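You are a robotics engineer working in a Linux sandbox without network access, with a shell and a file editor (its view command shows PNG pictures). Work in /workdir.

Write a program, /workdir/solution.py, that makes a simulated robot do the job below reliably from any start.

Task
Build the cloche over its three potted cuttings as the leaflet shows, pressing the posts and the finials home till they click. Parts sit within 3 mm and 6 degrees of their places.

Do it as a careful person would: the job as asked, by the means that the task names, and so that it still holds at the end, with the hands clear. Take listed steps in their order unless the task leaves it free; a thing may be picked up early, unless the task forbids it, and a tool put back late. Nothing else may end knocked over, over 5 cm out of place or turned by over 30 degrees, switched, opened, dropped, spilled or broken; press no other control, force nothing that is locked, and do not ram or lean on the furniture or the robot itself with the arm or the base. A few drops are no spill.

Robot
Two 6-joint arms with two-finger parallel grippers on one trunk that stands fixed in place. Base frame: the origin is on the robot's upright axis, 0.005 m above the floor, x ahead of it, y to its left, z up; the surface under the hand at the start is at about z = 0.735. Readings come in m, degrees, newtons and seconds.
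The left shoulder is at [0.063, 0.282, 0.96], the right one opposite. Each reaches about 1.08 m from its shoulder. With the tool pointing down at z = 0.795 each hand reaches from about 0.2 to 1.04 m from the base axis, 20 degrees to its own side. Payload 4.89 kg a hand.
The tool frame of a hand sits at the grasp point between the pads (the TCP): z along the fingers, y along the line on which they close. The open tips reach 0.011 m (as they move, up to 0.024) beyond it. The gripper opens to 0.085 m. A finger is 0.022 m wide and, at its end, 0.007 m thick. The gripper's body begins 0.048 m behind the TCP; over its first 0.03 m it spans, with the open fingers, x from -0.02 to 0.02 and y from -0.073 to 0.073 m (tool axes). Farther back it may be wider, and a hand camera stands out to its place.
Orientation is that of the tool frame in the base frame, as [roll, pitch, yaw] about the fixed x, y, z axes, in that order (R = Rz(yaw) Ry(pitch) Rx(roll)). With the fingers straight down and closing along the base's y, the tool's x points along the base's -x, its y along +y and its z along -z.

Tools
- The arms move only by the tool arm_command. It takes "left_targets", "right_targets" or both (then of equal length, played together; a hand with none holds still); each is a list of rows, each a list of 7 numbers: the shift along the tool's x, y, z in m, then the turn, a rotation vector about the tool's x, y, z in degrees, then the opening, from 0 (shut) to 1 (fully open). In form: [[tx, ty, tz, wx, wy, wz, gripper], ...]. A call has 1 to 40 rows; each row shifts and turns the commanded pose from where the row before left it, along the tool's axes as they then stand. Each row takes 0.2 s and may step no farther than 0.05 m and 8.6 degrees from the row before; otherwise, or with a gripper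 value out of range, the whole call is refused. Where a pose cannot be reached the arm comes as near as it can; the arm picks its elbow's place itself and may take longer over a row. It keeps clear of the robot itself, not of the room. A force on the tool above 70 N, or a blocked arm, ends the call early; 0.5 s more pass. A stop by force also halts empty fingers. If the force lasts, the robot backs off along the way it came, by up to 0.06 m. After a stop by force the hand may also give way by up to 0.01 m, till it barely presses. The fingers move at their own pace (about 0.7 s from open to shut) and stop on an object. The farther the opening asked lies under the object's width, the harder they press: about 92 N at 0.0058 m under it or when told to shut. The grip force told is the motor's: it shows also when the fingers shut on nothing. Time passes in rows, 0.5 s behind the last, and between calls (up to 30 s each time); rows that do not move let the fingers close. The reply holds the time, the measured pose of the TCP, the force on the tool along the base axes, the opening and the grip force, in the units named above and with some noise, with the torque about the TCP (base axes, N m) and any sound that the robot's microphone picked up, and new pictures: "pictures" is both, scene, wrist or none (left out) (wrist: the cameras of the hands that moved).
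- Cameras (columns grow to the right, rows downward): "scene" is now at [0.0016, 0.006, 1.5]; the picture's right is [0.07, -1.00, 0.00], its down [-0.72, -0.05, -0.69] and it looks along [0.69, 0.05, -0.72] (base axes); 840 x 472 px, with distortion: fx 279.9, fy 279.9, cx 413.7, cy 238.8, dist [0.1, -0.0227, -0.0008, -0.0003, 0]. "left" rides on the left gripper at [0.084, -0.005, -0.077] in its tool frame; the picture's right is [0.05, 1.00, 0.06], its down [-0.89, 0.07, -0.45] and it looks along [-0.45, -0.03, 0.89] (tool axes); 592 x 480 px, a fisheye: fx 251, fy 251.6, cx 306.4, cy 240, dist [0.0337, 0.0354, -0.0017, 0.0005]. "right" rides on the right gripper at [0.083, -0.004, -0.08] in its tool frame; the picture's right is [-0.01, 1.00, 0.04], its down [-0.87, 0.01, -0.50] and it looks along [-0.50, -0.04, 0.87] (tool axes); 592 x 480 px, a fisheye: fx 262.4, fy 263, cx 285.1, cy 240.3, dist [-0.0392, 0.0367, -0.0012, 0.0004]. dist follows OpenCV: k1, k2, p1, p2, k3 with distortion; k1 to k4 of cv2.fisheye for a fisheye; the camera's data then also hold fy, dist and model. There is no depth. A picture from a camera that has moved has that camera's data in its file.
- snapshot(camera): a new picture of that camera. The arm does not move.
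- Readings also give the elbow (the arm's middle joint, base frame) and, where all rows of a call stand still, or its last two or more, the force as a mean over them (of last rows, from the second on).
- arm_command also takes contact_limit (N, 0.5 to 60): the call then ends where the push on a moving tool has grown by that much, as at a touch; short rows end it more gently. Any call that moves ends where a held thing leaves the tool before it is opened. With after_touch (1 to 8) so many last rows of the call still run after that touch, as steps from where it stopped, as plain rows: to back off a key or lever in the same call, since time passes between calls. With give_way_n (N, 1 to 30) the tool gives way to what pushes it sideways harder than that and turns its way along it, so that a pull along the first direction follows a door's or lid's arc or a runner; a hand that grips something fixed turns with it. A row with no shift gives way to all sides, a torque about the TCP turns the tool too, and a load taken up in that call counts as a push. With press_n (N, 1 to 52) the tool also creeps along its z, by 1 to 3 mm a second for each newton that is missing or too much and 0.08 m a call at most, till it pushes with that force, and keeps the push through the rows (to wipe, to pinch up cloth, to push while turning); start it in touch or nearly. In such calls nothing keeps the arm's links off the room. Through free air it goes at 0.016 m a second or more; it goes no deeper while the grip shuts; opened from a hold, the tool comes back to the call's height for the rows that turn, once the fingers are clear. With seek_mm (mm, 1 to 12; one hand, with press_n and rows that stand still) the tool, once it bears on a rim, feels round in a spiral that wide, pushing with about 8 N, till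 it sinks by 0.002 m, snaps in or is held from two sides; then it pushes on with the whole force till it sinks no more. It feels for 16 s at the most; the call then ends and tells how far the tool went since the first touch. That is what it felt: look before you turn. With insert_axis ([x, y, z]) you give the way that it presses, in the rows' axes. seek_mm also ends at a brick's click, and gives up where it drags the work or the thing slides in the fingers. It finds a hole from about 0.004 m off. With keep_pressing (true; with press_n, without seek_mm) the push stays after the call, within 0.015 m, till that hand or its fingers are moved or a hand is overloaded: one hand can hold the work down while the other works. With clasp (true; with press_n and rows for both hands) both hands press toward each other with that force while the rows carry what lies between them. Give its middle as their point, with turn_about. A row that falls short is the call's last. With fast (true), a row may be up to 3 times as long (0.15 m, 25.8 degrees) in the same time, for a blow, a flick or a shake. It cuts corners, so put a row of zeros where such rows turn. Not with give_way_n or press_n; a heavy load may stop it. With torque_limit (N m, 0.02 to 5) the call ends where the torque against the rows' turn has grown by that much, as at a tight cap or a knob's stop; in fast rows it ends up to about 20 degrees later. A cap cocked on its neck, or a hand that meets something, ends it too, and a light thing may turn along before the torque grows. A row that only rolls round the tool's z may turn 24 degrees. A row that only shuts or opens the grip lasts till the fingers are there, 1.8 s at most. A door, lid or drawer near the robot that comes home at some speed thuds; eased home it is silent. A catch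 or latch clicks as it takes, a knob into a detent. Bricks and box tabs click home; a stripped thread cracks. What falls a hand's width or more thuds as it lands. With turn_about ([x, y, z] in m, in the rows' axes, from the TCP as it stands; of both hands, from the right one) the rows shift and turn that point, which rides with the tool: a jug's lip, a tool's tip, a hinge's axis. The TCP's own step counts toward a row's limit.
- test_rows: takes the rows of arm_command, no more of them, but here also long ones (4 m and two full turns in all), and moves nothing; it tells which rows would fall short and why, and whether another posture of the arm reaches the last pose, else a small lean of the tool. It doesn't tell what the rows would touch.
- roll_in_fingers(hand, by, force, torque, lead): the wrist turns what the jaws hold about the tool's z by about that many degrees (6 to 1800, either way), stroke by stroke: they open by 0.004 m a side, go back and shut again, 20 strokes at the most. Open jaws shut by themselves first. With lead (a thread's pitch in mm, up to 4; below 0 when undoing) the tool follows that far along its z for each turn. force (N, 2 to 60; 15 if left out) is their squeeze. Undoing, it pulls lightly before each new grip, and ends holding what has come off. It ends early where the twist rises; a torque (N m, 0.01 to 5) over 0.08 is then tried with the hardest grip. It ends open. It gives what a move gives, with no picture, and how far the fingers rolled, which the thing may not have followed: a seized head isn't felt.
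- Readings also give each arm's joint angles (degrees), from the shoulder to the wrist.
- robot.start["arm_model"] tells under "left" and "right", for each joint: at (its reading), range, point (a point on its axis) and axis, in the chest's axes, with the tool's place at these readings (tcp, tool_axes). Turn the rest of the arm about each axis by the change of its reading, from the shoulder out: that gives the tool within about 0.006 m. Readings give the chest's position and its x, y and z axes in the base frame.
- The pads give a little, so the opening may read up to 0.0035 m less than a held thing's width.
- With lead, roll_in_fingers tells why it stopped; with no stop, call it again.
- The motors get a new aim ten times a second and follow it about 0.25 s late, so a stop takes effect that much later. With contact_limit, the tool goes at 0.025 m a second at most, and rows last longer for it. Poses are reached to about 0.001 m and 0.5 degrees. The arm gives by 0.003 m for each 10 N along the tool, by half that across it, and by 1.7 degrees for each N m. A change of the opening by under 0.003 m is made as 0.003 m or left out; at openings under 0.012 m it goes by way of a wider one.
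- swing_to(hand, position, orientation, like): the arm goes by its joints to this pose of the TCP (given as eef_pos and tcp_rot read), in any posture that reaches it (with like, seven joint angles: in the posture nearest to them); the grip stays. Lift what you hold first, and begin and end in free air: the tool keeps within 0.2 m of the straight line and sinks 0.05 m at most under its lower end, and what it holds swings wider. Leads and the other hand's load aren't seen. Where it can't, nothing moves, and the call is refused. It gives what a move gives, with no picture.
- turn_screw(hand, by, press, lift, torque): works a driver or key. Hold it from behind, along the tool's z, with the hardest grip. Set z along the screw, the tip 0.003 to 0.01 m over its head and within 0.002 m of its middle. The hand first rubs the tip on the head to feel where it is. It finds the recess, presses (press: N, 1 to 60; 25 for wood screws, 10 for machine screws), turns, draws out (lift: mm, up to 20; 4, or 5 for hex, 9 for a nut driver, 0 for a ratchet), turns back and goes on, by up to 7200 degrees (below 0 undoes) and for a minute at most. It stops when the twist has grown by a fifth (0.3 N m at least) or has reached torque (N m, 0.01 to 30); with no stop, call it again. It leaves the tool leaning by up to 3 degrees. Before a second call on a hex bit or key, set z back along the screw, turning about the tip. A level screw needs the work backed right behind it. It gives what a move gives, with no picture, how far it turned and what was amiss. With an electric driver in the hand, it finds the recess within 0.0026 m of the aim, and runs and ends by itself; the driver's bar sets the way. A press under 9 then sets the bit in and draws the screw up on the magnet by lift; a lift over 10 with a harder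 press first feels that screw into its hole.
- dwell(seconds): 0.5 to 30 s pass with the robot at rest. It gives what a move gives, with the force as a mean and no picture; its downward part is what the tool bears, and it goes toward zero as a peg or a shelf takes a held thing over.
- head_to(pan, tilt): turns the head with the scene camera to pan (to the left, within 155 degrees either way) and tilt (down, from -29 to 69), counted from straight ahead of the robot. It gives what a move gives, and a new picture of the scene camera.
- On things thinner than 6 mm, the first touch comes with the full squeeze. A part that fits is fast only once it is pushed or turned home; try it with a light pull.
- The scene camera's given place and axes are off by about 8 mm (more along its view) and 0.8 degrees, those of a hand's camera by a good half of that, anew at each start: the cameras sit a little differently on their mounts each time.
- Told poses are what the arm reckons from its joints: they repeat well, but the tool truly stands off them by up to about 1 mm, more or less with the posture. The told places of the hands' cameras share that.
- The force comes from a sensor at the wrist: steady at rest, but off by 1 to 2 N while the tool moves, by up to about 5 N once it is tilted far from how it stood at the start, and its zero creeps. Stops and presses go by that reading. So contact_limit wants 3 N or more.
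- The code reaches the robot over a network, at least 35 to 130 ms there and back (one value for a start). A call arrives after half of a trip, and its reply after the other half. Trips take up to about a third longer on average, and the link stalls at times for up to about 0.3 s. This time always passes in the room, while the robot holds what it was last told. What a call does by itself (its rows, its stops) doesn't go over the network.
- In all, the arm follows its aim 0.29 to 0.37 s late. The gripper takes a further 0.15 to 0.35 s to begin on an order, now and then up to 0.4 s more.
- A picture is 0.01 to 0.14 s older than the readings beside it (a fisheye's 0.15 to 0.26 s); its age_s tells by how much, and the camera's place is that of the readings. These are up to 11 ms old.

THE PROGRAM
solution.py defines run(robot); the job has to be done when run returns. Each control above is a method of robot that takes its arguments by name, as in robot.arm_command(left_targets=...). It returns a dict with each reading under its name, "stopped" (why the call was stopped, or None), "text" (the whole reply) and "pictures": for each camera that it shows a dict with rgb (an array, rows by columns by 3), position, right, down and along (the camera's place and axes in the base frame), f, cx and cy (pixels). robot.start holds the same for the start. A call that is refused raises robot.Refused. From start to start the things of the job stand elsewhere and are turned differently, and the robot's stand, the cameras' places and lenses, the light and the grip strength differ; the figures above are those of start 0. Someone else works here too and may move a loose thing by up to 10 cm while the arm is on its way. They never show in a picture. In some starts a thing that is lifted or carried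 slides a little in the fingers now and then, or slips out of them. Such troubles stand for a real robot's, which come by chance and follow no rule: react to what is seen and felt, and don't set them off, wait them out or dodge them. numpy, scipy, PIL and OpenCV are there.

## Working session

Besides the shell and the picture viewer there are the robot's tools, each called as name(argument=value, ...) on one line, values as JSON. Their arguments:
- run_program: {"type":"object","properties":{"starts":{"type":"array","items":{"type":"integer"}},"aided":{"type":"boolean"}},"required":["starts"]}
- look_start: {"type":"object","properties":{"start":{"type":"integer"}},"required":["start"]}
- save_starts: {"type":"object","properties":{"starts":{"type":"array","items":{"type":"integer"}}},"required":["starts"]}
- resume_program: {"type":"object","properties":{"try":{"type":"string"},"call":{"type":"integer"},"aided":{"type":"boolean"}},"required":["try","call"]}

Start 0 reads:
t: 0.0
left_eef_pos: [0.6302, 0.2963, 1.0474]
left_tcp_rot: [180.0, -0.1, 180.0]
left_wrist_force: [0.0, 0.0, 0.0]
left_torque: [0.0, 0.0, 0.0]
left_width: 0.0851
left_grip_force: 0.0
left_joint angles: [-1.0, 11.6, 0.0, 91.1, 102.7, 90.0, -1.1]
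left_elbow: [0.1458, 0.415, 1.3761]
right_eef_pos: [0.6192, -0.3032, 1.0146]
right_tcp_rot: [180.0, 0.0, -179.8]
right_wrist_force: [0.0, 0.0, 0.0]
right_torque: [0.0, 0.0, 0.0]
right_width: 0.0851
right_grip_force: 0.1
right_joint angles: [-1.7, 11.2, 0.0, 96.7, 107.9, 90.0, -2.0]
right_elbow: [0.143, -0.4159, 1.377]
chest position: [0.0001, -0.0002, 0.96]
chest axes: [[1.0, -0.0002, 0.0], [0.0002, 1.0, 0.0], [0.0, 0.0, 1.0]]
head pan, tilt: [3.9, 46.0]
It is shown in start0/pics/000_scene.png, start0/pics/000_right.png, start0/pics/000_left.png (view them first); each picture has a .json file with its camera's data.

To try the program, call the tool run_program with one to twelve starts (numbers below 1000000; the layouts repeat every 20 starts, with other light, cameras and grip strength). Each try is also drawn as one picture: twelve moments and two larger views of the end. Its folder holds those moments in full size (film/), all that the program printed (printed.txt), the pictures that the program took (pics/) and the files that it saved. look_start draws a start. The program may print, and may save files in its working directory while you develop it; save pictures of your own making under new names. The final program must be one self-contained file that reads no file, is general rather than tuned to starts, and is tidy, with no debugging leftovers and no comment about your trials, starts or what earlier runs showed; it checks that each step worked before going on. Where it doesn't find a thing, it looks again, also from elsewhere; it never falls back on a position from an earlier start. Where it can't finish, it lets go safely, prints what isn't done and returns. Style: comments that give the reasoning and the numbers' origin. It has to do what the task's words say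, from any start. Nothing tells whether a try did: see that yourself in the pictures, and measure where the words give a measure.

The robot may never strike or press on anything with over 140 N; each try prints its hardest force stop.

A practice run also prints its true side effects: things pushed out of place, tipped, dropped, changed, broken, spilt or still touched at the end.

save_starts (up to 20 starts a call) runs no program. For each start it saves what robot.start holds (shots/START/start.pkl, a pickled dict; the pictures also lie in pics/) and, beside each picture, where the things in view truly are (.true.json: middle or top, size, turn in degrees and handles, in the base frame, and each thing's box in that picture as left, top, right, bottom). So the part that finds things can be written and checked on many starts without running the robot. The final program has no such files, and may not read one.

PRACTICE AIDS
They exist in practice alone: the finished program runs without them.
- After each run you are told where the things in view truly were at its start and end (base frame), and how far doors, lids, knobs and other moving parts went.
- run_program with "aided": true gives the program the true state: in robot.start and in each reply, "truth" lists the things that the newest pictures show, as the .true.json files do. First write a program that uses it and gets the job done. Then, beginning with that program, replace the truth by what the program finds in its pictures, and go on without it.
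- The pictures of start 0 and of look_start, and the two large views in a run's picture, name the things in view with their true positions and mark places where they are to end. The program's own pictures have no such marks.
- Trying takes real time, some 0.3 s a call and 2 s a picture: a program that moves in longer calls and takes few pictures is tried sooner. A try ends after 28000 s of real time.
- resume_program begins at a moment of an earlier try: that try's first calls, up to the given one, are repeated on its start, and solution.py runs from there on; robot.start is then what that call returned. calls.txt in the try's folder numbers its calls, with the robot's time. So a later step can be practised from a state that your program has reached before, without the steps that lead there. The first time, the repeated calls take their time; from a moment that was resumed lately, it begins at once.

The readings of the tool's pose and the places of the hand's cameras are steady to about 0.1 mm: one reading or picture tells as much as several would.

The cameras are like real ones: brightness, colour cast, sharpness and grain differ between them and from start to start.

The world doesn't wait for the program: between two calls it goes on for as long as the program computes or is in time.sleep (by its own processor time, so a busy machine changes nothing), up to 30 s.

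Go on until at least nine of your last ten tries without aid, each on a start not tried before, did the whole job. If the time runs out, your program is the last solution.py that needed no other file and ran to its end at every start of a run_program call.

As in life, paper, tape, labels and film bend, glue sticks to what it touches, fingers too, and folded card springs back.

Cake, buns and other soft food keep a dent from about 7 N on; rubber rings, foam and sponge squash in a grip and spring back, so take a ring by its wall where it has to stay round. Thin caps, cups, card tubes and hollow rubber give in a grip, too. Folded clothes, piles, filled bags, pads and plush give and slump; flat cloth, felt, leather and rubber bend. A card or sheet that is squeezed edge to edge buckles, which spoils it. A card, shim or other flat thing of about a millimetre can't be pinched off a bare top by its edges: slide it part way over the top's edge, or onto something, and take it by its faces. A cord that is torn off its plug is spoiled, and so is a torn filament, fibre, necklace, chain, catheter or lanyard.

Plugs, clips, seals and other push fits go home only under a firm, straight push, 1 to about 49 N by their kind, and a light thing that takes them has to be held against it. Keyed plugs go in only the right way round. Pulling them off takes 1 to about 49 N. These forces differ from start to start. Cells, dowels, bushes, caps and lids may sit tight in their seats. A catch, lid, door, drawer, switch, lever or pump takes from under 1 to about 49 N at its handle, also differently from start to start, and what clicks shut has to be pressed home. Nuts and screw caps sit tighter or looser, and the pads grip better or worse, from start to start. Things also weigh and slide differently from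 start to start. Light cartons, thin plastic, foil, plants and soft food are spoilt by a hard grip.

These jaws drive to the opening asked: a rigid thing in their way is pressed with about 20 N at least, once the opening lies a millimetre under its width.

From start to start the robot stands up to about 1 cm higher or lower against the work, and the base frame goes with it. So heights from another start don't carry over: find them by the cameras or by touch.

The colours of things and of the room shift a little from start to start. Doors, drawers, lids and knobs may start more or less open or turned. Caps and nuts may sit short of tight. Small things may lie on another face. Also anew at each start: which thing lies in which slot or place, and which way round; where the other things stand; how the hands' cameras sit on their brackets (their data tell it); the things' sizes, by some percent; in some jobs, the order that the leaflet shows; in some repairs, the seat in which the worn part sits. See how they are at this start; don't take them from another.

```bash
cd /workdir; ls -laR . | head -50; cat start0/pics/*.json
```

```text
.:
total 16
drwxr-xr-x  4 agent agent 4096 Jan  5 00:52 .
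drwxr-xr-x 22 root  root  4096 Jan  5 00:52 ..
drwxr-xr-x  2 agent agent 4096 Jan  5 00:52 pics
drwxr-xr-x  3 agent agent 4096 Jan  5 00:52 start0

./pics:
total 8
drwxr-xr-x 2 agent agent 4096 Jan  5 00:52 .
drwxr-xr-x 4 agent agent 4096 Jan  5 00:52 ..

./start0:
total 12
drwxr-xr-x 3 agent agent 4096 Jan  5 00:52 .
drwxr-xr-x 4 agent agent 4096 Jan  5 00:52 ..
drwxr-xr-x 2 agent agent 4096 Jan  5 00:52 pics

./start0/pics:
total 1372
drwxr-xr-x 2 agent agent   4096 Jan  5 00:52 .
drwxr-xr-x 3 agent agent   4096 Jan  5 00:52 ..
-rw-r--r-- 1 agent agent    276 Jan  1  1970 000_left.json
-rw-r--r-- 1 agent agent 425580 Jan  1  1970 000_left.png
-rw-r--r-- 1 agent agent    277 Jan  1  1970 000_right.json
-rw-r--r-- 1 agent agent 386700 Jan  1  1970 000_right.png
-rw-r--r-- 1 agent agent    270 Jan  1  1970 000_scene.json
-rw-r--r-- 1 agent agent 566473 Jan  1  1970 000_scene.png
{"position": [0.5462, 0.2915, 1.1258], "right": [-0.0523, 0.9969, -0.0587], "down": [0.8917, 0.0731, 0.4467], "along": [0.4496, -0.0289, -0.8927], "f": 251.0, "cx": 306.4, "cy": 240.0, "fy": 251.6, "dist": [0.0337, 0.0354, -0.0017, 0.0005], "model": "fisheye", "age_s": 0.196}{"position": [0.5361, -0.3085, 1.0939], "right": [0.0049, 0.9992, -0.0404], "down": [0.8682, 0.0158, 0.4959], "along": [0.4961, -0.0375, -0.8675], "f": 262.4, "cx": 285.1, "cy": 240.3, "fy": 263.0, "dist": [-0.0392, 0.0367, -0.0012, 0.0004], "model": "fisheye", "age_s": 0.254}{"position": [0.0016, 0.006, 1.5], "right": [0.0674, -0.9977, 0.0], "down": [-0.718, -0.0485, -0.6943], "along": [0.6927, 0.0468, -0.7197], "f": 279.9, "cx": 413.7, "cy": 238.8, "fy": 279.9, "dist": [0.1, -0.0227, -0.0008, -0.0003, 0], "model": "radial", "age_s": 0.018}
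```

View /workdir/start0/pics/000_scene.png

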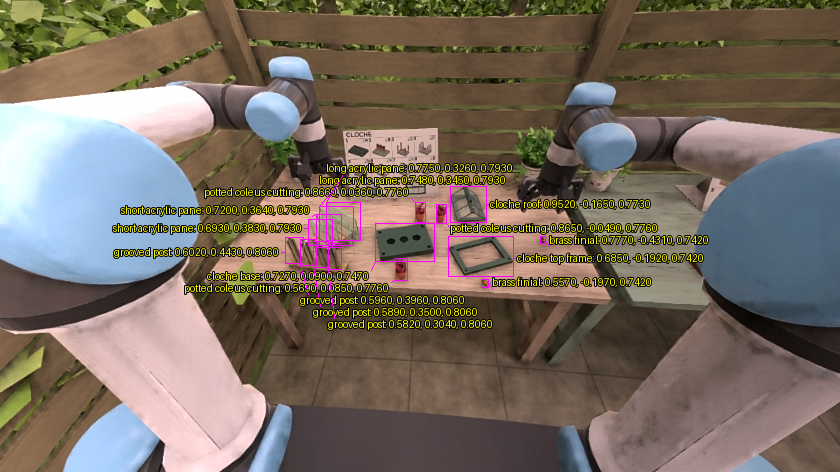

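View /workdir/start0/pics/000_right.png

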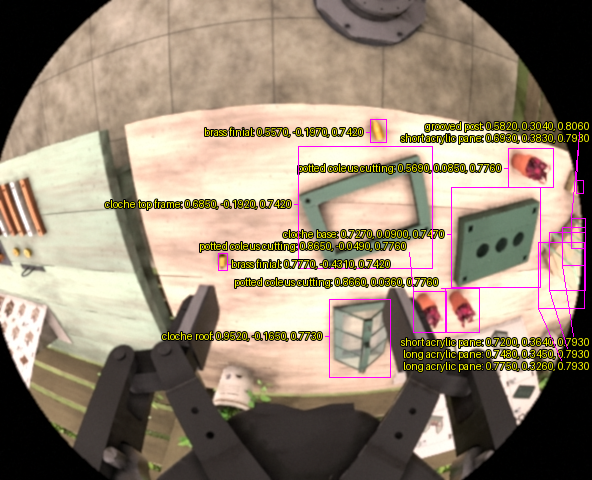

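View /workdir/start0/pics/000_left.png

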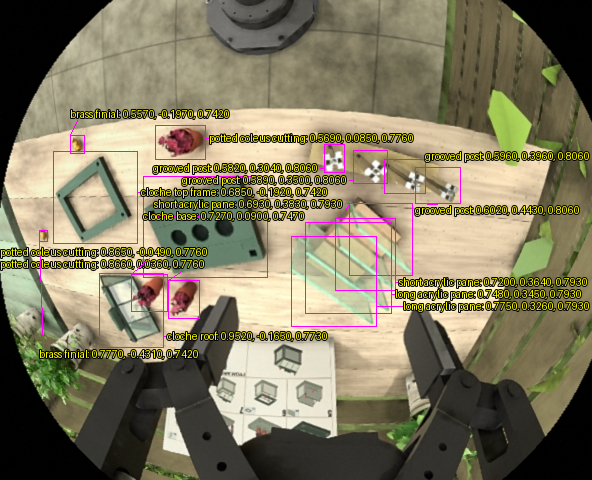

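save_starts(starts=[0,1,2,3,4,5,6,7,8,9,10,11,12,13,14,15,16,17,18,19])

```text
shots/0: start.pkl, pics/000_scene.true.json, pics/000_right.true.json, pics/000_left.true.json
shots/1: start.pkl, pics/000_scene.true.json, pics/000_right.true.json, pics/000_left.true.json
shots/2: start.pkl, pics/000_scene.true.json, pics/000_right.true.json, pics/000_left.true.json
shots/3: start.pkl, pics/000_scene.true.json, pics/000_right.true.json, pics/000_left.true.json
shots/4: start.pkl, pics/000_scene.true.json, pics/000_right.true.json, pics/000_left.true.json
shots/5: start.pkl, pics/000_scene.true.json, pics/000_right.true.json, pics/000_left.true.json
shots/6: start.pkl, pics/000_scene.true.json, pics/000_right.true.json, pics/000_left.true.json
shots/7: start.pkl, pics/000_scene.true.json, pics/000_right.true.json, pics/000_left.true.json
shots/8: start.pkl, pics/000_scene.true.json, pics/000_right.true.json, pics/000_left.true.json
shots/9: start.pkl, pics/000_scene.true.json, pics/000_right.true.json, pics/000_left.true.json
shots/10: start.pkl, pics/000_scene.true.json, pics/000_right.true.json, pics/000_left.true.json
shots/11: start.pkl, pics/000_scene.true.json, pics/000_right.true.json, pics/000_left.true.json
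shots/12: start.pkl, pics/000_scene.true.json, pics/000_right.true.json, pics/000_left.true.json
shots/13: start.pkl, pics/000_scene.true.json, pics/000_right.true.json, pics/000_left.true.json
shots/14: start.pkl, pics/000_scene.true.json, pics/000_right.true.json, pics/000_left.true.json
shots/15: start.pkl, pics/000_scene.true.json, pics/000_right.true.json, pics/000_left.true.json
shots/16: start.pkl, pics/000_scene.true.json, pics/000_right.true.json, pics/000_left.true.json
shots/17: start.pkl, pics/000_scene.true.json, pics/000_right.true.json, pics/000_left.true.json
shots/18: start.pkl, pics/000_scene.true.json, pics/000_right.true.json, pics/000_left.true.json
shots/19: start.pkl, pics/000_scene.true.json, pics/000_right.true.json, pics/000_left.true.json
```

look_start(start=0)

```text
t: 0.0
left_eef_pos: [0.6302, 0.2963, 1.0474]
left_tcp_rot: [180.0, -0.1, 180.0]
left_wrist_force: [0.0, 0.0, 0.0]
left_torque: [0.0, 0.0, 0.0]
left_width: 0.0851
left_grip_force: 0.0
left_joint angles: [-1.0, 11.6, 0.0, 91.1, 102.7, 90.0, -1.1]
left_elbow: [0.1458, 0.415, 1.3761]
right_eef_pos: [0.6192, -0.3032, 1.0146]
right_tcp_rot: [180.0, 0.0, -179.8]
right_wrist_force: [0.0, 0.0, 0.0]
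right_torque: [0.0, 0.0, 0.0]
right_width: 0.0851
right_grip_force: 0.1
right_joint angles: [-1.7, 11.2, 0.0, 96.7, 107.9, 90.0, -2.0]
right_elbow: [0.143, -0.4159, 1.377]
chest position: [0.0001, -0.0002, 0.96]
chest axes: [[1.0, -0.0002, 0.0], [0.0002, 1.0, 0.0], [0.0, 0.0, 1.0]]
head pan, tilt: [3.9, 46.0]
pictures: runs/002_start0/pics/000_scene.png, runs/002_start0/pics/000_right.png, runs/002_start0/pics/000_left.png
```

```bash
cd /workdir; ls -R shots/0 runs; cat shots/0/pics/000_scene.true.json; echo; nproc; free -g; python3 -c "
import pickle,cv2,scipy,sys
print(sys.version,cv2.__version__,scipy.__version__)
d=pickle.load(open('shots/0/start.pkl','rb'))
for k,v in d.items():
    if k!='pictures': print(k,repr(v))
print({k:list(v.keys()) for k,v in d['pictures'].items()})
"; pip list 2>/dev/null
```

```text
runs:
002_start0

runs/002_start0:
pics

runs/002_start0/pics:
000_left.json
000_left.png
000_right.json
000_right.png
000_scene.json
000_scene.png

shots/0:
pics
start.pkl

shots/0/pics:
000_left.json
000_left.png
000_left.true.json
000_right.json
000_right.png
000_right.true.json
000_scene.json
000_scene.png
000_scene.true.json
{"time_s": 0.0, "things": [{"name": "cloche base", "centre": [0.727, 0.09, 0.747], "size": [0.198, 0.142, 0.024], "yaw": -74.0, "tilt": 0, "foot_top_z": [0.735, 0.759], "box": [375, 223, 434, 261]}, {"name": "potted coleus cutting", "centre": [0.866, 0.036, 0.776], "size": [0.04, 0.04, 0.083], "yaw": -39.0, "tilt": 0, "foot_top_z": [0.735, 0.818], "box": [415, 202, 425, 222]}, {"name": "potted coleus cutting", "centre": [0.569, 0.085, 0.776], "size": [0.04, 0.04, 0.083], "yaw": -111.0, "tilt": 0, "foot_top_z": [0.735, 0.818], "box": [395, 258, 407, 280]}, {"name": "potted coleus cutting", "centre": [0.865, -0.049, 0.776], "size": [0.04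, 0.04, 0.083], "yaw": -126.0, "tilt": 0, "foot_top_z": [0.735, 0.818], "box": [436, 204, 446, 223]}, {"name": "short acrylic pane", "centre": [0.693, 0.383, 0.793], "size": [0.103, 0.004, 0.101], "yaw": 55.0, "tilt": 0, "foot_top_z": [0.742, 0.843], "box": [308, 219, 332, 245]}, {"name": "short acrylic pane", "centre": [0.72, 0.364, 0.793], "size": [0.103, 0.004, 0.101], "yaw": 55.0, "tilt": 0, "foot_top_z": [0.742, 0.843], "box": [316, 214, 341, 247]}, {"name": "long acrylic pane", "centre": [0.748, 0.345, 0.793], "size": [0.159, 0.004, 0.101], "yaw": 55.0, "tilt": 0, "foot_top_z": [0.742, 0.843], "box": [319, 206, 353, 245]}, {"name": "long acrylic pane", "centre": [0.775, 0.326, 0.793], "size": [0.159, 0.004, 0.101], "yaw": 55.0, "tilt": 0, "foot_top_z": [0.742, 0.843], "box": [326, 202, 360, 240]}, {"name": "cloche top frame", "centre": [0.685, -0.192, 0.742], "size": [0.189, 0.133, 0.013], "yaw": -68.0, "tilt": 0, "foot_top_z": [0.735, 0.748], "box": [448, 236, 513, 276]}, {"name": "cloche roof", "centre": [0.952, -0.165, 0.773], "size": [0.175, 0.119, 0.076], "yaw": -172.0, "tilt": 0, "foot_top_z": [0.735, 0.811], "box": [450, 186, 486, 222]}, {"name": "grooved post", "centre": [0.602, 0.443, 0.806], "size": [0.019, 0.019, 0.129], "yaw": 163.0, "tilt": 0, "foot_top_z": [0.742, 0.87], "box": [285, 237, 303, 263]}, {"name": "grooved post", "centre": [0.596, 0.396, 0.806], "size": [0.019, 0.019, 0.129], "yaw": 167.0, "tilt": 0, "foot_top_z": [0.742, 0.87], "box": [300, 239, 316, 265]}, {"name": "grooved post", "centre": [0.589, 0.35, 0.806], "size": [0.019, 0.019, 0.129], "yaw": -126.0, "tilt": 0, "foot_top_z": [0.742, 0.87], "box": [313, 241, 328, 267]}, {"name": "grooved post", "centre": [0.582, 0.304, 0.806], "size": [0.019, 0.019, 0.129], "yaw": 105.0, "tilt": 0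, "foot_top_z": [0.742, 0.87], "box": [328, 243, 341, 269]}, {"name": "brass finial", "centre": [0.557, -0.197, 0.742], "size": [0.015, 0.015, 0.029], "yaw": -154.0, "tilt": 90, "foot_top_z": [0.735, 0.75], "box": [481, 279, 488, 287]}, {"name": "brass finial", "centre": [0.777, -0.431, 0.742], "size": [0.015, 0.015, 0.029], "yaw": -10.0, "tilt": 90, "foot_top_z": [0.735, 0.75], "box": [540, 236, 545, 243]}]}
2
               total        used        free      shared  buff/cache   available
Mem:               3           0           3           0           0           3
Swap:              0           0           0
3.13.15 (main, Aug  5 2026, 12:25:43) [GCC 15.3.0] 4.12.0 1.16.1
stopped None
text 't: 0.0\nleft_eef_pos: [0.6302, 0.2963, 1.0474]\nleft_tcp_rot: [180.0, -0.1, 180.0]\nleft_wrist_force: [0.0, 0.0, 0.0]\nleft_torque: [0.0, 0.0, 0.0]\nleft_width: 0.0851\nleft_grip_force: 0.0\nleft_joint angles: [-1.0, 11.6, 0.0, 91.1, 102.7, 90.0, -1.1]\nleft_elbow: [0.1458, 0.415, 1.3761]\nright_eef_pos: [0.6192, -0.3032, 1.0146]\nright_tcp_rot: [180.0, 0.0, -179.8]\nright_wrist_force: [0.0, 0.0, 0.0]\nright_torque: [0.0, 0.0, 0.0]\nright_width: 0.0851\nright_grip_force: 0.1\nright_joint angles: [-1.7, 11.2, 0.0, 96.7, 107.9, 90.0, -2.0]\nright_elbow: [0.143, -0.4159, 1.377]\nchest position: [0.0001, -0.0002, 0.96]\nchest axes: [[1.0, -0.0002, 0.0], [0.0002, 1.0, 0.0], [0.0, 0.0, 1.0]]\nhead pan, tilt: [3.9, 46.0]'
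t 0.0
left_eef_pos [0.6302, 0.2963, 1.0474]
left_tcp_rot [180.0, -0.1, 180.0]
left_wrist_force [0.0, 0.0, 0.0]
left_torque [0.0, 0.0, 0.0]
left_width 0.0851
left_grip_force 0.0
left_joint angles [-1.0, 11.6, 0.0, 91.1, 102.7, 90.0, -1.1]
left_elbow [0.1458, 0.415, 1.3761]
right_eef_pos [0.6192, -0.3032, 1.0146]
right_tcp_rot [180.0, 0.0, -179.8]
right_wrist_force [0.0, 0.0, 0.0]
right_torque [0.0, 0.0, 0.0]
right_width 0.0851
right_grip_force 0.1
right_joint angles [-1.7, 11.2, 0.0, 96.7, 107.9, 90.0, -2.0]
right_elbow [0.143, -0.4159, 1.377]
chest position [0.0001, -0.0002, 0.96]
chest axes [[1.0, -0.0002, 0.0], [0.0002, 1.0, 0.0], [0.0, 0.0, 1.0]]
head pan, tilt [3.9, 46.0]
arm_model {'left': {'at': [-1.04, 11.65, 0.0, 91.15, 102.74, 89.99, -1.06], 'range': [[-170.0, 170.0], [-95.0, 112.0], [0.0, 0.0], [2.0, 164.0], [-66.0, 273.0], [-170.0, 170.0], [-175.0, 175.0]], 'point': [[0.06, 0.42, 0.0], [0.0625, 0.282, 0.0], [0.0625, 0.282, 0.0], [0.1459, 0.4146, 0.4162], [0.5281, 0.4215, 0.3294], [0.5304, 0.2945, 0.3294], [0.6303, 0.2963, 0.2293]], 'axis': [[0.0, 0.0, -1.0], [-0.0182, 0.9998, 0.0], [0.0, 0.0, 0.0], [-0.0182, 0.9998, 0.0], [0.0182, -0.9998, 0.0], [0.9998, 0.0182, -0.001], [0.001, 0.0003, 1.0]], 'slides': [False, False, False, False, False, False, False], 'tcp': [0.6302, 0.2963, 0.0873], 'tool_axes': [[-1.0, 0.0004, 0.001], [0.0004, 1.0, -0.0003], [-0.001, -0.0003, -1.0]]}, 'right': {'at': [-1.75, 11.2, 0.0, 96.68, 107.86, 90.01, -1.99], 'range': [[-170.0, 170.0], [-95.0, 112.0], [0.0, 0.0], [2.0, 164.0], [-66.0, 273.0], [-170.0, 170.0], [-175.0, 175.0]], 'point': [[0.06, -0.42, 0.0], [0.0642, -0.2821, 0.0], [0.0642, -0.2821, 0.0], [0.1427, -0.4155, 0.4169], [0.5156, -0.4269, 0.2965], [0.5195, -0.3, 0.2965], [0.6194, -0.303, 0.1965]], 'axis': [[0.0, 0.0, 1.0], [0.0305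, 0.9995, 0.0], [0.0, 0.0, 0.0], [0.0305, 0.9995, 0.0], [-0.0305, -0.9995, 0.0], [-0.9995, 0.0305, 0.0004], [-0.0004, -0.0001, -1.0]], 'slides': [False, False, False, False, False, False, False], 'tcp': [0.6193, -0.303, 0.0545], 'tool_axes': [[-1.0, -0.0042, 0.0004], [-0.0042, 1.0, -0.0001], [-0.0004, -0.0001, -1.0]]}}
{'scene': ['position', 'right', 'down', 'along', 'f', 'cx', 'cy', 'fy', 'dist', 'model', 'age_s', 'rgb'], 'right': ['position', 'right', 'down', 'along', 'f', 'cx', 'cy', 'fy', 'dist', 'model', 'age_s', 'rgb'], 'left': ['position', 'right', 'down', 'along', 'f', 'cx', 'cy', 'fy', 'dist', 'model', 'age_s', 'rgb']}
```

```bash
cd /workdir; cat > sum.py <<'E'
import json,pickle
for s in range(20):
    d=pickle.load(open(f'shots/{s}/start.pkl','rb'))
    print('---',s,d['left_eef_pos'],d['right_eef_pos'],d['head pan, tilt'],d['chest position'])
    for t in json.load(open(f'shots/{s}/pics/000_scene.true.json'))['things']:
        print('  ',t['name'][:16].ljust(16),t['centre'],t['size'],t['yaw'],t['tilt'],t['foot_top_z'])
E
python3 sum.py | head -175
python3 -c "
from PIL import Image
for k in range(2):
  W=Image.new('RGB',(1680,1500))
  for i in range(10):
    im=Image.open(f'shots/{i+10*k}/pics/000_scene.png').crop((210,130,630,330)).resize((840,300*4//3),Image.LANCZOS).crop((0,50,840,350))
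    W.paste(im,((i%2)*840,(i//2)*300))
  W.save(f'pics/all{k}.png')
"
```

```text
--- 0 [0.6302, 0.2963, 1.0474] [0.6192, -0.3032, 1.0146] [3.9, 46.0] [0.0001, -0.0002, 0.96]
   cloche base      [0.727, 0.09, 0.747] [0.198, 0.142, 0.024] -74.0 0 [0.735, 0.759]
   potted coleus cu [0.866, 0.036, 0.776] [0.04, 0.04, 0.083] -39.0 0 [0.735, 0.818]
   potted coleus cu [0.569, 0.085, 0.776] [0.04, 0.04, 0.083] -111.0 0 [0.735, 0.818]
   potted coleus cu [0.865, -0.049, 0.776] [0.04, 0.04, 0.083] -126.0 0 [0.735, 0.818]
   short acrylic pa [0.693, 0.383, 0.793] [0.103, 0.004, 0.101] 55.0 0 [0.742, 0.843]
   short acrylic pa [0.72, 0.364, 0.793] [0.103, 0.004, 0.101] 55.0 0 [0.742, 0.843]
   long acrylic pan [0.748, 0.345, 0.793] [0.159, 0.004, 0.101] 55.0 0 [0.742, 0.843]
   long acrylic pan [0.775, 0.326, 0.793] [0.159, 0.004, 0.101] 55.0 0 [0.742, 0.843]
   cloche top frame [0.685, -0.192, 0.742] [0.189, 0.133, 0.013] -68.0 0 [0.735, 0.748]
   cloche roof      [0.952, -0.165, 0.773] [0.175, 0.119, 0.076] -172.0 0 [0.735, 0.811]
   grooved post     [0.602, 0.443, 0.806] [0.019, 0.019, 0.129] 163.0 0 [0.742, 0.87]
   grooved post     [0.596, 0.396, 0.806] [0.019, 0.019, 0.129] 167.0 0 [0.742, 0.87]
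   grooved post     [0.589, 0.35, 0.806] [0.019, 0.019, 0.129] -126.0 0 [0.742, 0.87]
   grooved post     [0.582, 0.304, 0.806] [0.019, 0.019, 0.129] 105.0 0 [0.742, 0.87]
   brass finial     [0.557, -0.197, 0.742] [0.015, 0.015, 0.029] -154.0 90 [0.735, 0.75]
   brass finial     [0.777, -0.431, 0.742] [0.015, 0.015, 0.029] -10.0 90 [0.735, 0.75]
--- 1 [0.5694, 0.293, 1.05] [0.5247, -0.1978, 0.9813] [-2.2, 47.3] [-0.0001, 0.0, 0.96]
   cloche base      [0.64, 0.061, 0.742] [0.196, 0.141, 0.024] -74.0 0 [0.73, 0.754]
   potted coleus cu [0.509, 0.057, 0.771] [0.04, 0.039, 0.082] 30.0 0 [0.73, 0.812]
   potted coleus cu [0.832, 0.034, 0.771] [0.04, 0.039, 0.082] 126.0 0 [0.73, 0.812]
   potted coleus cu [0.688, -0.358, 0.771] [0.04, 0.039, 0.082] -86.0 0 [0.73, 0.812]
   short acrylic pa [0.602, 0.304, 0.787] [0.102, 0.004, 0.1] -76.0 0 [0.737, 0.837]
   short acrylic pa [0.634, 0.312, 0.787] [0.102, 0.004, 0.1] 104.0 0 [0.737, 0.837]
   long acrylic pan [0.666, 0.32, 0.787] [0.157, 0.004, 0.1] 104.0 0 [0.737, 0.837]
   long acrylic pan [0.699, 0.328, 0.787] [0.157, 0.004, 0.1] 104.0 0 [0.737, 0.837]
   cloche top frame [0.581, -0.207, 0.737] [0.187, 0.131, 0.013] -102.0 0 [0.73, 0.743]
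   cloche roof      [0.792, -0.191, 0.768] [0.174, 0.119, 0.075] -173.0 0 [0.73, 0.805]
   grooved post     [0.519, 0.365, 0.8] [0.019, 0.019, 0.128] -102.0 0 [0.737, 0.864]
   grooved post     [0.516, 0.319, 0.8] [0.019, 0.019, 0.128] 134.0 0 [0.737, 0.864]
   grooved post     [0.513, 0.273, 0.8] [0.019, 0.019, 0.128] -68.0 0 [0.737, 0.864]
   grooved post     [0.51, 0.227, 0.8] [0.019, 0.019, 0.128] -151.0 0 [0.737, 0.864]
   brass finial     [0.579, -0.37, 0.738] [0.015, 0.015, 0.029] 144.0 90 [0.73, 0.745]
   brass finial     [0.529, -0.045, 0.738] [0.015, 0.015, 0.029] -60.0 90 [0.73, 0.745]
--- 2 [0.6976, 0.4028, 0.9818] [0.6591, -0.2802, 0.9951] [1.5, 47.3] [0.0003, -0.0001, 0.9599]
   cloche base      [0.69, 0.075, 0.746] [0.206, 0.147, 0.025] -70.0 0 [0.733, 0.759]
   potted coleus cu [0.527, 0.167, 0.777] [0.042, 0.041, 0.086] 39.0 0 [0.733, 0.82]
   potted coleus cu [0.815, 0.054, 0.777] [0.042, 0.041, 0.086] -98.0 0 [0.733, 0.82]
   potted coleus cu [0.517, 0.091, 0.777] [0.042, 0.041, 0.086] -38.0 0 [0.733, 0.82]
   short acrylic pa [0.667, 0.284, 0.794] [0.107, 0.004, 0.105] 109.0 0 [0.741, 0.846]
   short acrylic pa [0.7, 0.296, 0.794] [0.107, 0.004, 0.105] 109.0 0 [0.741, 0.846]
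   long acrylic pan [0.733, 0.307, 0.794] [0.165, 0.004, 0.105] 109.0 0 [0.741, 0.846]
   long acrylic pan [0.766, 0.318, 0.794] [0.165, 0.004, 0.105] 109.0 0 [0.741, 0.846]
   cloche top frame [0.643, -0.184, 0.74] [0.196, 0.138, 0.014] -81.0 0 [0.733, 0.747]
   cloche roof      [0.84, -0.139, 0.773] [0.182, 0.124, 0.079] -95.0 0 [0.734, 0.812]
   grooved post     [0.509, 0.387, 0.807] [0.019, 0.019, 0.134] 41.0 0 [0.74, 0.874]
   grooved post     [0.51, 0.339, 0.807] [0.019, 0.019, 0.134] -1.0 0 [0.74, 0.874]
   grooved post     [0.512, 0.29, 0.807] [0.019, 0.019, 0.134] -85.0 0 [0.74, 0.874]
   grooved post     [0.513, 0.242, 0.807] [0.019, 0.019, 0.134] -47.0 0 [0.74, 0.874]
   brass finial     [0.784, -0.329, 0.741] [0.016, 0.016, 0.03] -61.0 90 [0.733, 0.749]
   brass finial     [0.633, -0.393, 0.741] [0.016, 0.016, 0.03] 85.0 90 [0.733, 0.749]
--- 3 [0.6956, 0.2681, 1.0279] [0.608, -0.3107, 1.0694] [1.8, 50.4] [0.0001, 0.0001, 0.9599]
   cloche base      [0.702, 0.116, 0.749] [0.207, 0.149, 0.025] -87.0 0 [0.736, 0.761]
   potted coleus cu [0.513, 0.02, 0.779] [0.042, 0.042, 0.087] -155.0 0 [0.736, 0.823]
   potted coleus cu [0.485, 0.122, 0.779] [0.042, 0.042, 0.087] -5.0 0 [0.736, 0.823]
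   potted coleus cu [0.491, -0.345, 0.779] [0.042, 0.042, 0.087] 63.0 0 [0.736, 0.823]
   short acrylic pa [0.562, 0.32, 0.797] [0.108, 0.004, 0.106] 118.0 0 [0.744, 0.849]
   short acrylic pa [0.593, 0.337, 0.797] [0.108, 0.004, 0.106] 118.0 0 [0.744, 0.849]
   long acrylic pan [0.624, 0.354, 0.797] [0.166, 0.004, 0.106] 118.0 0 [0.744, 0.849]
   long acrylic pan [0.655, 0.371, 0.797] [0.166, 0.004, 0.106] 118.0 0 [0.744, 0.849]
   cloche top frame [0.535, -0.168, 0.743] [0.198, 0.139, 0.014] -92.0 0 [0.736, 0.75]
   cloche roof      [0.706, -0.212, 0.776] [0.184, 0.125, 0.079] -106.0 0 [0.736, 0.815]
   grooved post     [0.419, 0.384, 0.81] [0.02, 0.02, 0.135] -47.0 0 [0.743, 0.878]
   grooved post     [0.429, 0.336, 0.81] [0.02, 0.02, 0.135] -134.0 0 [0.743, 0.878]
   grooved post     [0.439, 0.288, 0.81] [0.02, 0.02, 0.135] 82.0 0 [0.743, 0.878]
   grooved post     [0.449, 0.24, 0.81] [0.02, 0.02, 0.135] -116.0 0 [0.743, 0.878]
   brass finial     [0.437, -0.21, 0.744] [0.016, 0.016, 0.03] -108.0 90 [0.736, 0.752]
   brass finial     [0.587, -0.323, 0.744] [0.016, 0.016, 0.03] -16.0 90 [0.736, 0.752]
--- 4 [0.605, 0.2467, 0.981] [0.5187, -0.3272, 1.048] [-8.3, 45.3] [-0.0, 0.0002, 0.9601]
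   cloche base      [0.823, -0.025, 0.745] [0.201, 0.144, 0.025] 10.0 0 [0.733, 0.758]
   potted coleus cu [0.648, 0.059, 0.775] [0.041, 0.04, 0.084] -119.0 0 [0.733, 0.817]
   potted coleus cu [0.617, -0.034, 0.775] [0.041, 0.04, 0.084] -80.0 0 [0.733, 0.817]
   potted coleus cu [0.61, -0.089, 0.775] [0.041, 0.04, 0.084] 45.0 0 [0.733, 0.817]
   short acrylic pa [0.929, -0.379, 0.792] [0.104, 0.004, 0.102] -103.0 0 [0.74, 0.843]
   short acrylic pa [0.895, -0.372, 0.792] [0.104, 0.004, 0.102] -103.0 0 [0.74, 0.843]
   long acrylic pan [0.862, -0.364, 0.792] [0.161, 0.004, 0.102] -103.0 0 [0.74, 0.843]
   long acrylic pan [0.829, -0.356, 0.792] [0.161, 0.004, 0.102] -103.0 0 [0.74, 0.843]
   cloche top frame [0.7, -0.271, 0.74] [0.192, 0.135, 0.013] -106.0 0 [0.733, 0.746]
   cloche roof      [0.891, 0.193, 0.771] [0.178, 0.121, 0.077] 88.0 0 [0.733, 0.81]
   grooved post     [0.632, 0.298, 0.805] [0.019, 0.019, 0.131] 114.0 0 [0.74, 0.87]
   grooved post     [0.65, 0.254, 0.805] [0.019, 0.019, 0.131] 32.0 0 [0.74, 0.87]
   grooved post     [0.667, 0.21, 0.805] [0.019, 0.019, 0.131] 131.0 0 [0.74, 0.87]
   grooved post     [0.685, 0.166, 0.805] [0.019, 0.019, 0.131] 80.0 0 [0.74, 0.87]
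   brass finial     [0.636, -0.495, 0.74] [0.015, 0.015, 0.029] 88.0 90 [0.733, 0.748]
   brass finial     [0.715, -0.428, 0.74] [0.015, 0.015, 0.029] -80.0 90 [0.733, 0.748]
--- 5 [0.5342, 0.3715, 1.0876] [0.5434, -0.1376, 0.9963] [1.2, 48.4] [-0.0001, -0.0, 0.9602]
   cloche base      [0.651, 0.129, 0.751] [0.207, 0.149, 0.025] 4.0 0 [0.738, 0.764]
   potted coleus cu [0.484, 0.111, 0.782] [0.042, 0.042, 0.087] -85.0 0 [0.738, 0.825]
   potted coleus cu [0.839, 0.043, 0.782] [0.042, 0.042, 0.087] 114.0 0 [0.738, 0.825]
   potted coleus cu [0.672, -0.04, 0.782] [0.042, 0.042, 0.087] 47.0 0 [0.738, 0.825]
   short acrylic pa [0.668, 0.364, 0.799] [0.107, 0.004, 0.106] 100.0 0 [0.746, 0.852]
   short acrylic pa [0.702, 0.37, 0.799] [0.107, 0.004, 0.106] 100.0 0 [0.746, 0.852]
   long acrylic pan [0.737, 0.376, 0.799] [0.166, 0.004, 0.106] 100.0 0 [0.746, 0.852]
   long acrylic pan [0.772, 0.382, 0.799] [0.166, 0.004, 0.106] 100.0 0 [0.746, 0.852]
   cloche top frame [0.556, -0.173, 0.745] [0.197, 0.139, 0.014] -88.0 0 [0.738, 0.752]
   cloche roof      [0.817, -0.202, 0.778] [0.184, 0.125, 0.079] 100.0 0 [0.738, 0.817]
   grooved post     [0.533, 0.444, 0.813] [0.02, 0.02, 0.135] 113.0 0 [0.745, 0.88]
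   grooved post     [0.533, 0.395, 0.813] [0.02, 0.02, 0.135] -38.0 0 [0.745, 0.88]
   grooved post     [0.532, 0.346, 0.813] [0.02, 0.02, 0.135] -165.0 0 [0.745, 0.88]
   grooved post     [0.532, 0.298, 0.813] [0.02, 0.02, 0.135] 34.0 0 [0.745, 0.88]
   brass finial     [0.559, -0.35, 0.746] [0.016, 0.016, 0.03] -28.0 90 [0.738, 0.754]
   brass finial     [0.658, -0.122, 0.746] [0.016, 0.016, 0.03] -146.0 90 [0.738, 0.754]
--- 6 [0.6443, 0.272, 1.0489] [0.6922, -0.3348, 1.0518] [-0.2, 47.4] [-0.0001, 0.0001, 0.9598]
   cloche base      [0.635, 0.025, 0.754] [0.197, 0.141, 0.024] -75.0 0 [0.742, 0.766]
   potted coleus cu [0.495, 0.114, 0.783] [0.04, 0.04, 0.083] 47.0 0 [0.742, 0.825]
   potted coleus cu [0.487, -0.03, 0.783] [0.04, 0.04, 0.083] -75.0 0 [0.742, 0.825]
   potted coleus cu [0.762, -0.122, 0.783] [0.04, 0.04, 0.083] -23.0 0 [0.742, 0.825]
   short acrylic pa [0.602, 0.253, 0.8] [0.102, 0.004, 0.101] 106.0 0 [0.75, 0.85]
   short acrylic pa [0.634, 0.262, 0.8] [0.102, 0.004, 0.101] 106.0 0 [0.75, 0.85]
   long acrylic pan [0.667, 0.271, 0.8] [0.158, 0.004, 0.101] 106.0 0 [0.75, 0.85]
   long acrylic pan [0.699, 0.28, 0.8] [0.158, 0.004, 0.101] 106.0 0 [0.75, 0.85]
   cloche top frame [0.564, -0.253, 0.749] [0.188, 0.132, 0.013] -82.0 0 [0.742, 0.755]
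   cloche roof      [0.793, -0.247, 0.78] [0.175, 0.119, 0.075] -177.0 0 [0.742, 0.818]
   grooved post     [0.48, 0.363, 0.813] [0.019, 0.019, 0.128] 145.0 0 [0.749, 0.877]
   grooved post     [0.501, 0.321, 0.813] [0.019, 0.019, 0.128] 135.0 0 [0.749, 0.877]
   grooved post     [0.521, 0.279, 0.813] [0.019, 0.019, 0.128] -73.0 0 [0.749, 0.877]
   grooved post     [0.542, 0.237, 0.813] [0.019, 0.019, 0.128] 10.0 0 [0.749, 0.877]
   brass finial     [0.69, -0.468, 0.75] [0.015, 0.015, 0.029] -19.0 90 [0.742, 0.757]
   brass finial     [0.609, -0.393, 0.75] [0.015, 0.015, 0.029] -108.0 90 [0.742, 0.757]
--- 7 [0.6044, 0.1443, 1.0723] [0.506, -0.3381, 1.0419] [-15.7, 48.1] [0.0002, -0.0002, 0.9599]
   cloche base      [0.661, -0.076, 0.747] [0.207, 0.148, 0.025] -99.0 0 [0.735, 0.76]
   potted coleus cu [0.798, 0.094, 0.778] [0.042, 0.042, 0.086] 125.0 0 [0.735, 0.821]
   potted coleus cu [0.487, -0.081, 0.778] [0.042, 0.042, 0.086] 114.0 0 [0.735, 0.821]
   potted coleus cu [0.622, 0.104, 0.778] [0.042, 0.042, 0.086] 10.0 0 [0.735, 0.821]
   short acrylic pa [0.666, 0.199, 0.795] [0.107, 0.004, 0.105] 71.0 0 [0.743, 0.848]
   short acrylic pa [0.699, 0.187, 0.795] [0.107, 0.004, 0.105] 71.0 0 [0.743, 0.848]
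   long acrylic pan [0.733, 0.176, 0.795] [0.166, 0.004, 0.105] 71.0 0 [0.743, 0.848]
   long acrylic pan [0.766, 0.165, 0.795] [0.166, 0.004, 0.105] 71.0 0 [0.743, 0.848]
   cloche top frame [0.56, -0.332, 0.742] [0.197, 0.138, 0.014] -84.0 0 [0.735, 0.748]
   cloche roof      [0.733, -0.341, 0.774] [0.183, 0.125, 0.079] -87.0 0 [0.735, 0.814]
   grooved post     [0.555, 0.169, 0.809] [0.019, 0.019, 0.134] 172.0 0 [0.742, 0.876]
   grooved post     [0.548, 0.121, 0.809] [0.019, 0.019, 0.134] -53.0 0 [0.742, 0.876]
   grooved post     [0.541, 0.072, 0.809] [0.019, 0.019, 0.134] 93.0 0 [0.742, 0.876]
   grooved post     [0.535, 0.024, 0.809] [0.019, 0.019, 0.134] -86.0 0 [0.742, 0.876]
   brass finial     [0.478, -0.518, 0.743] [0.016, 0.016, 0.03] -128.0 90 [0.735, 0.75]
   brass finial     [0.601, -0.49, 0.743] [0.016, 0.016, 0.03] -3.0 90 [0.735, 0.75]
--- 8 [0.503, 0.2477, 1.0968] [0.6526, -0.2241, 1.0133] [-0.5, 46.2] [-0.0, -0.0, 0.96]
   cloche base      [0.703, 0.064, 0.762] [0.205, 0.147, 0.025] -95.0 0 [0.749, 0.774]
   potted coleus cu [0.71, 0.484, 0.792] [0.042, 0.041, 0.086] -76.0 0 [0.749, 0.835]
   potted coleus cu [0.567, 0.004, 0.792] [0.042, 0.041, 0.086] -133.0 0 [0.749, 0.835]
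   potted coleus cu [0.583, -0.35, 0.792] [0.042, 0.041, 0.086] -106.0 0 [0.749, 0.835]
   short acrylic pa [0.716, 0.3, 0.809] [0.107, 0.004, 0.105] 71.0 0 [0.757, 0.861]
   short acrylic pa [0.749, 0.288, 0.809] [0.107, 0.004, 0.105] 71.0 0 [0.757, 0.861]
   long acrylic pan [0.781, 0.277, 0.809] [0.165, 0.004, 0.105] 71.0 0 [0.757, 0.861]
   long acrylic pan [0.814, 0.265, 0.809] [0.165, 0.004, 0.105] 71.0 0 [0.757, 0.861]
   cloche top frame [0.599, -0.197, 0.756] [0.196, 0.138, 0.014] -104.0 0 [0.749, 0.763]
   cloche roof      [0.776, -0.264, 0.788] [0.182, 0.124, 0.078] 44.0 0 [0.749, 0.828]
   grooved post     [0.603, 0.365, 0.823] [0.019, 0.019, 0.134] -137.0 0 [0.756, 0.89]
   grooved post     [0.601, 0.317, 0.823] [0.019, 0.019, 0.134] 125.0 0 [0.756, 0.89]
   grooved post     [0.599, 0.268, 0.823] [0.019, 0.019, 0.134] 178.0 0 [0.756, 0.89]
   grooved post     [0.596, 0.22, 0.823] [0.019, 0.019, 0.134] 55.0 0 [0.756, 0.89]
   brass finial     [0.519, -0.327, 0.757] [0.016, 0.016, 0.03] 80.0 90 [0.749, 0.765]
   brass finial     [0.843, 0.031, 0.757] [0.016, 0.016, 0.03] -163.0 90 [0.749, 0.765]
--- 9 [0.6323, 0.1821, 1.0061] [0.5093, -0.2337, 1.0593] [-11.3, 44.8] [-0.0001, 0.0001, 0.96]
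   cloche base      [0.824, -0.024, 0.759] [0.201, 0.144, 0.025] -48.0 0 [0.746, 0.771]
   potted coleus cu [0.636, 0.044, 0.788] [0.041, 0.04, 0.084] 77.0 0 [0.746, 0.83]
   potted coleus cu [0.674, -0.017, 0.788] [0.041, 0.04, 0.084] 9.0 0 [0.746, 0.83]
   potted coleus cu [0.664, -0.093, 0.788] [0.041, 0.04, 0.084] -14.0 0 [0.746, 0.83]
   short acrylic pa [0.824, 0.204, 0.805] [0.104, 0.004, 0.102] 123.0 0 [0.754, 0.856]
   short acrylic pa [0.853, 0.222, 0.805] [0.104, 0.004, 0.102] 123.0 0 [0.754, 0.856]
   long acrylic pan [0.882, 0.241, 0.805] [0.161, 0.004, 0.102] 123.0 0 [0.754, 0.856]
   long acrylic pan [0.91, 0.259, 0.805] [0.161, 0.004, 0.102] 123.0 0 [0.754, 0.856]
   cloche top frame [0.67, -0.319, 0.753] [0.191, 0.135, 0.013] -106.0 0 [0.746, 0.759]
   cloche roof      [0.847, -0.411, 0.785] [0.178, 0.121, 0.077] -26.0 0 [0.746, 0.823]
   grooved post     [0.7, 0.284, 0.818] [0.019, 0.019, 0.131] -7.0 0 [0.753, 0.884]
   grooved post     [0.693, 0.238, 0.818] [0.019, 0.019, 0.131] 63.0 0 [0.753, 0.884]
   grooved post     [0.686, 0.191, 0.818] [0.019, 0.019, 0.131] 144.0 0 [0.753, 0.884]
   grooved post     [0.679, 0.144, 0.818] [0.019, 0.019, 0.131] -145.0 0 [0.753, 0.884]
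   brass finial     [0.573, -0.429, 0.754] [0.015, 0.015, 0.029] 24.0 90 [0.746, 0.761]
   brass finial     [0.642, -0.555, 0.754] [0.015, 0.015, 0.029] 17.0 90 [0.746, 0.761]
--- 10 [0.5491, 0.2536, 1.0216] [0.5126, -0.2252, 1.0634] [0.8, 45.1] [0.0001, -0.0, 0.96]
   cloche base      [0.795, 0.021, 0.744] [0.208, 0.149, 0.026] 98.0 0 [0.731, 0.757]
   potted coleus cu [0.583, 0.101, 0.775] [0.042, 0.042, 0.087] 119.0 0 [0.731, 0.818]
   potted coleus cu [0.59, -0.084, 0.775] [0.042, 0.042, 0.087] -66.0 0 [0.731, 0.818]
   potted coleus cu [0.576, 0.016, 0.775] [0.042, 0.042, 0.087] 131.0 0 [0.731, 0.818]Traceback (most recent call last):
  File "/workdir/sum.py", line 6, in <module>
    print('  ',t['name'][:16].ljust(16),t['centre'],t['size'],t['yaw'],t['tilt'],t['foot_top_z'])
    ~~~~~^^^^^^^^^^^^^^^^^^^^^^^^^^^^^^^^^^^^^^^^^^^^^^^^^^^^^^^^^^^^^^^^^^^^^^^^^^^^^^^^^^^^^^^^
BrokenPipeError: [Errno 32] Broken pipe
```

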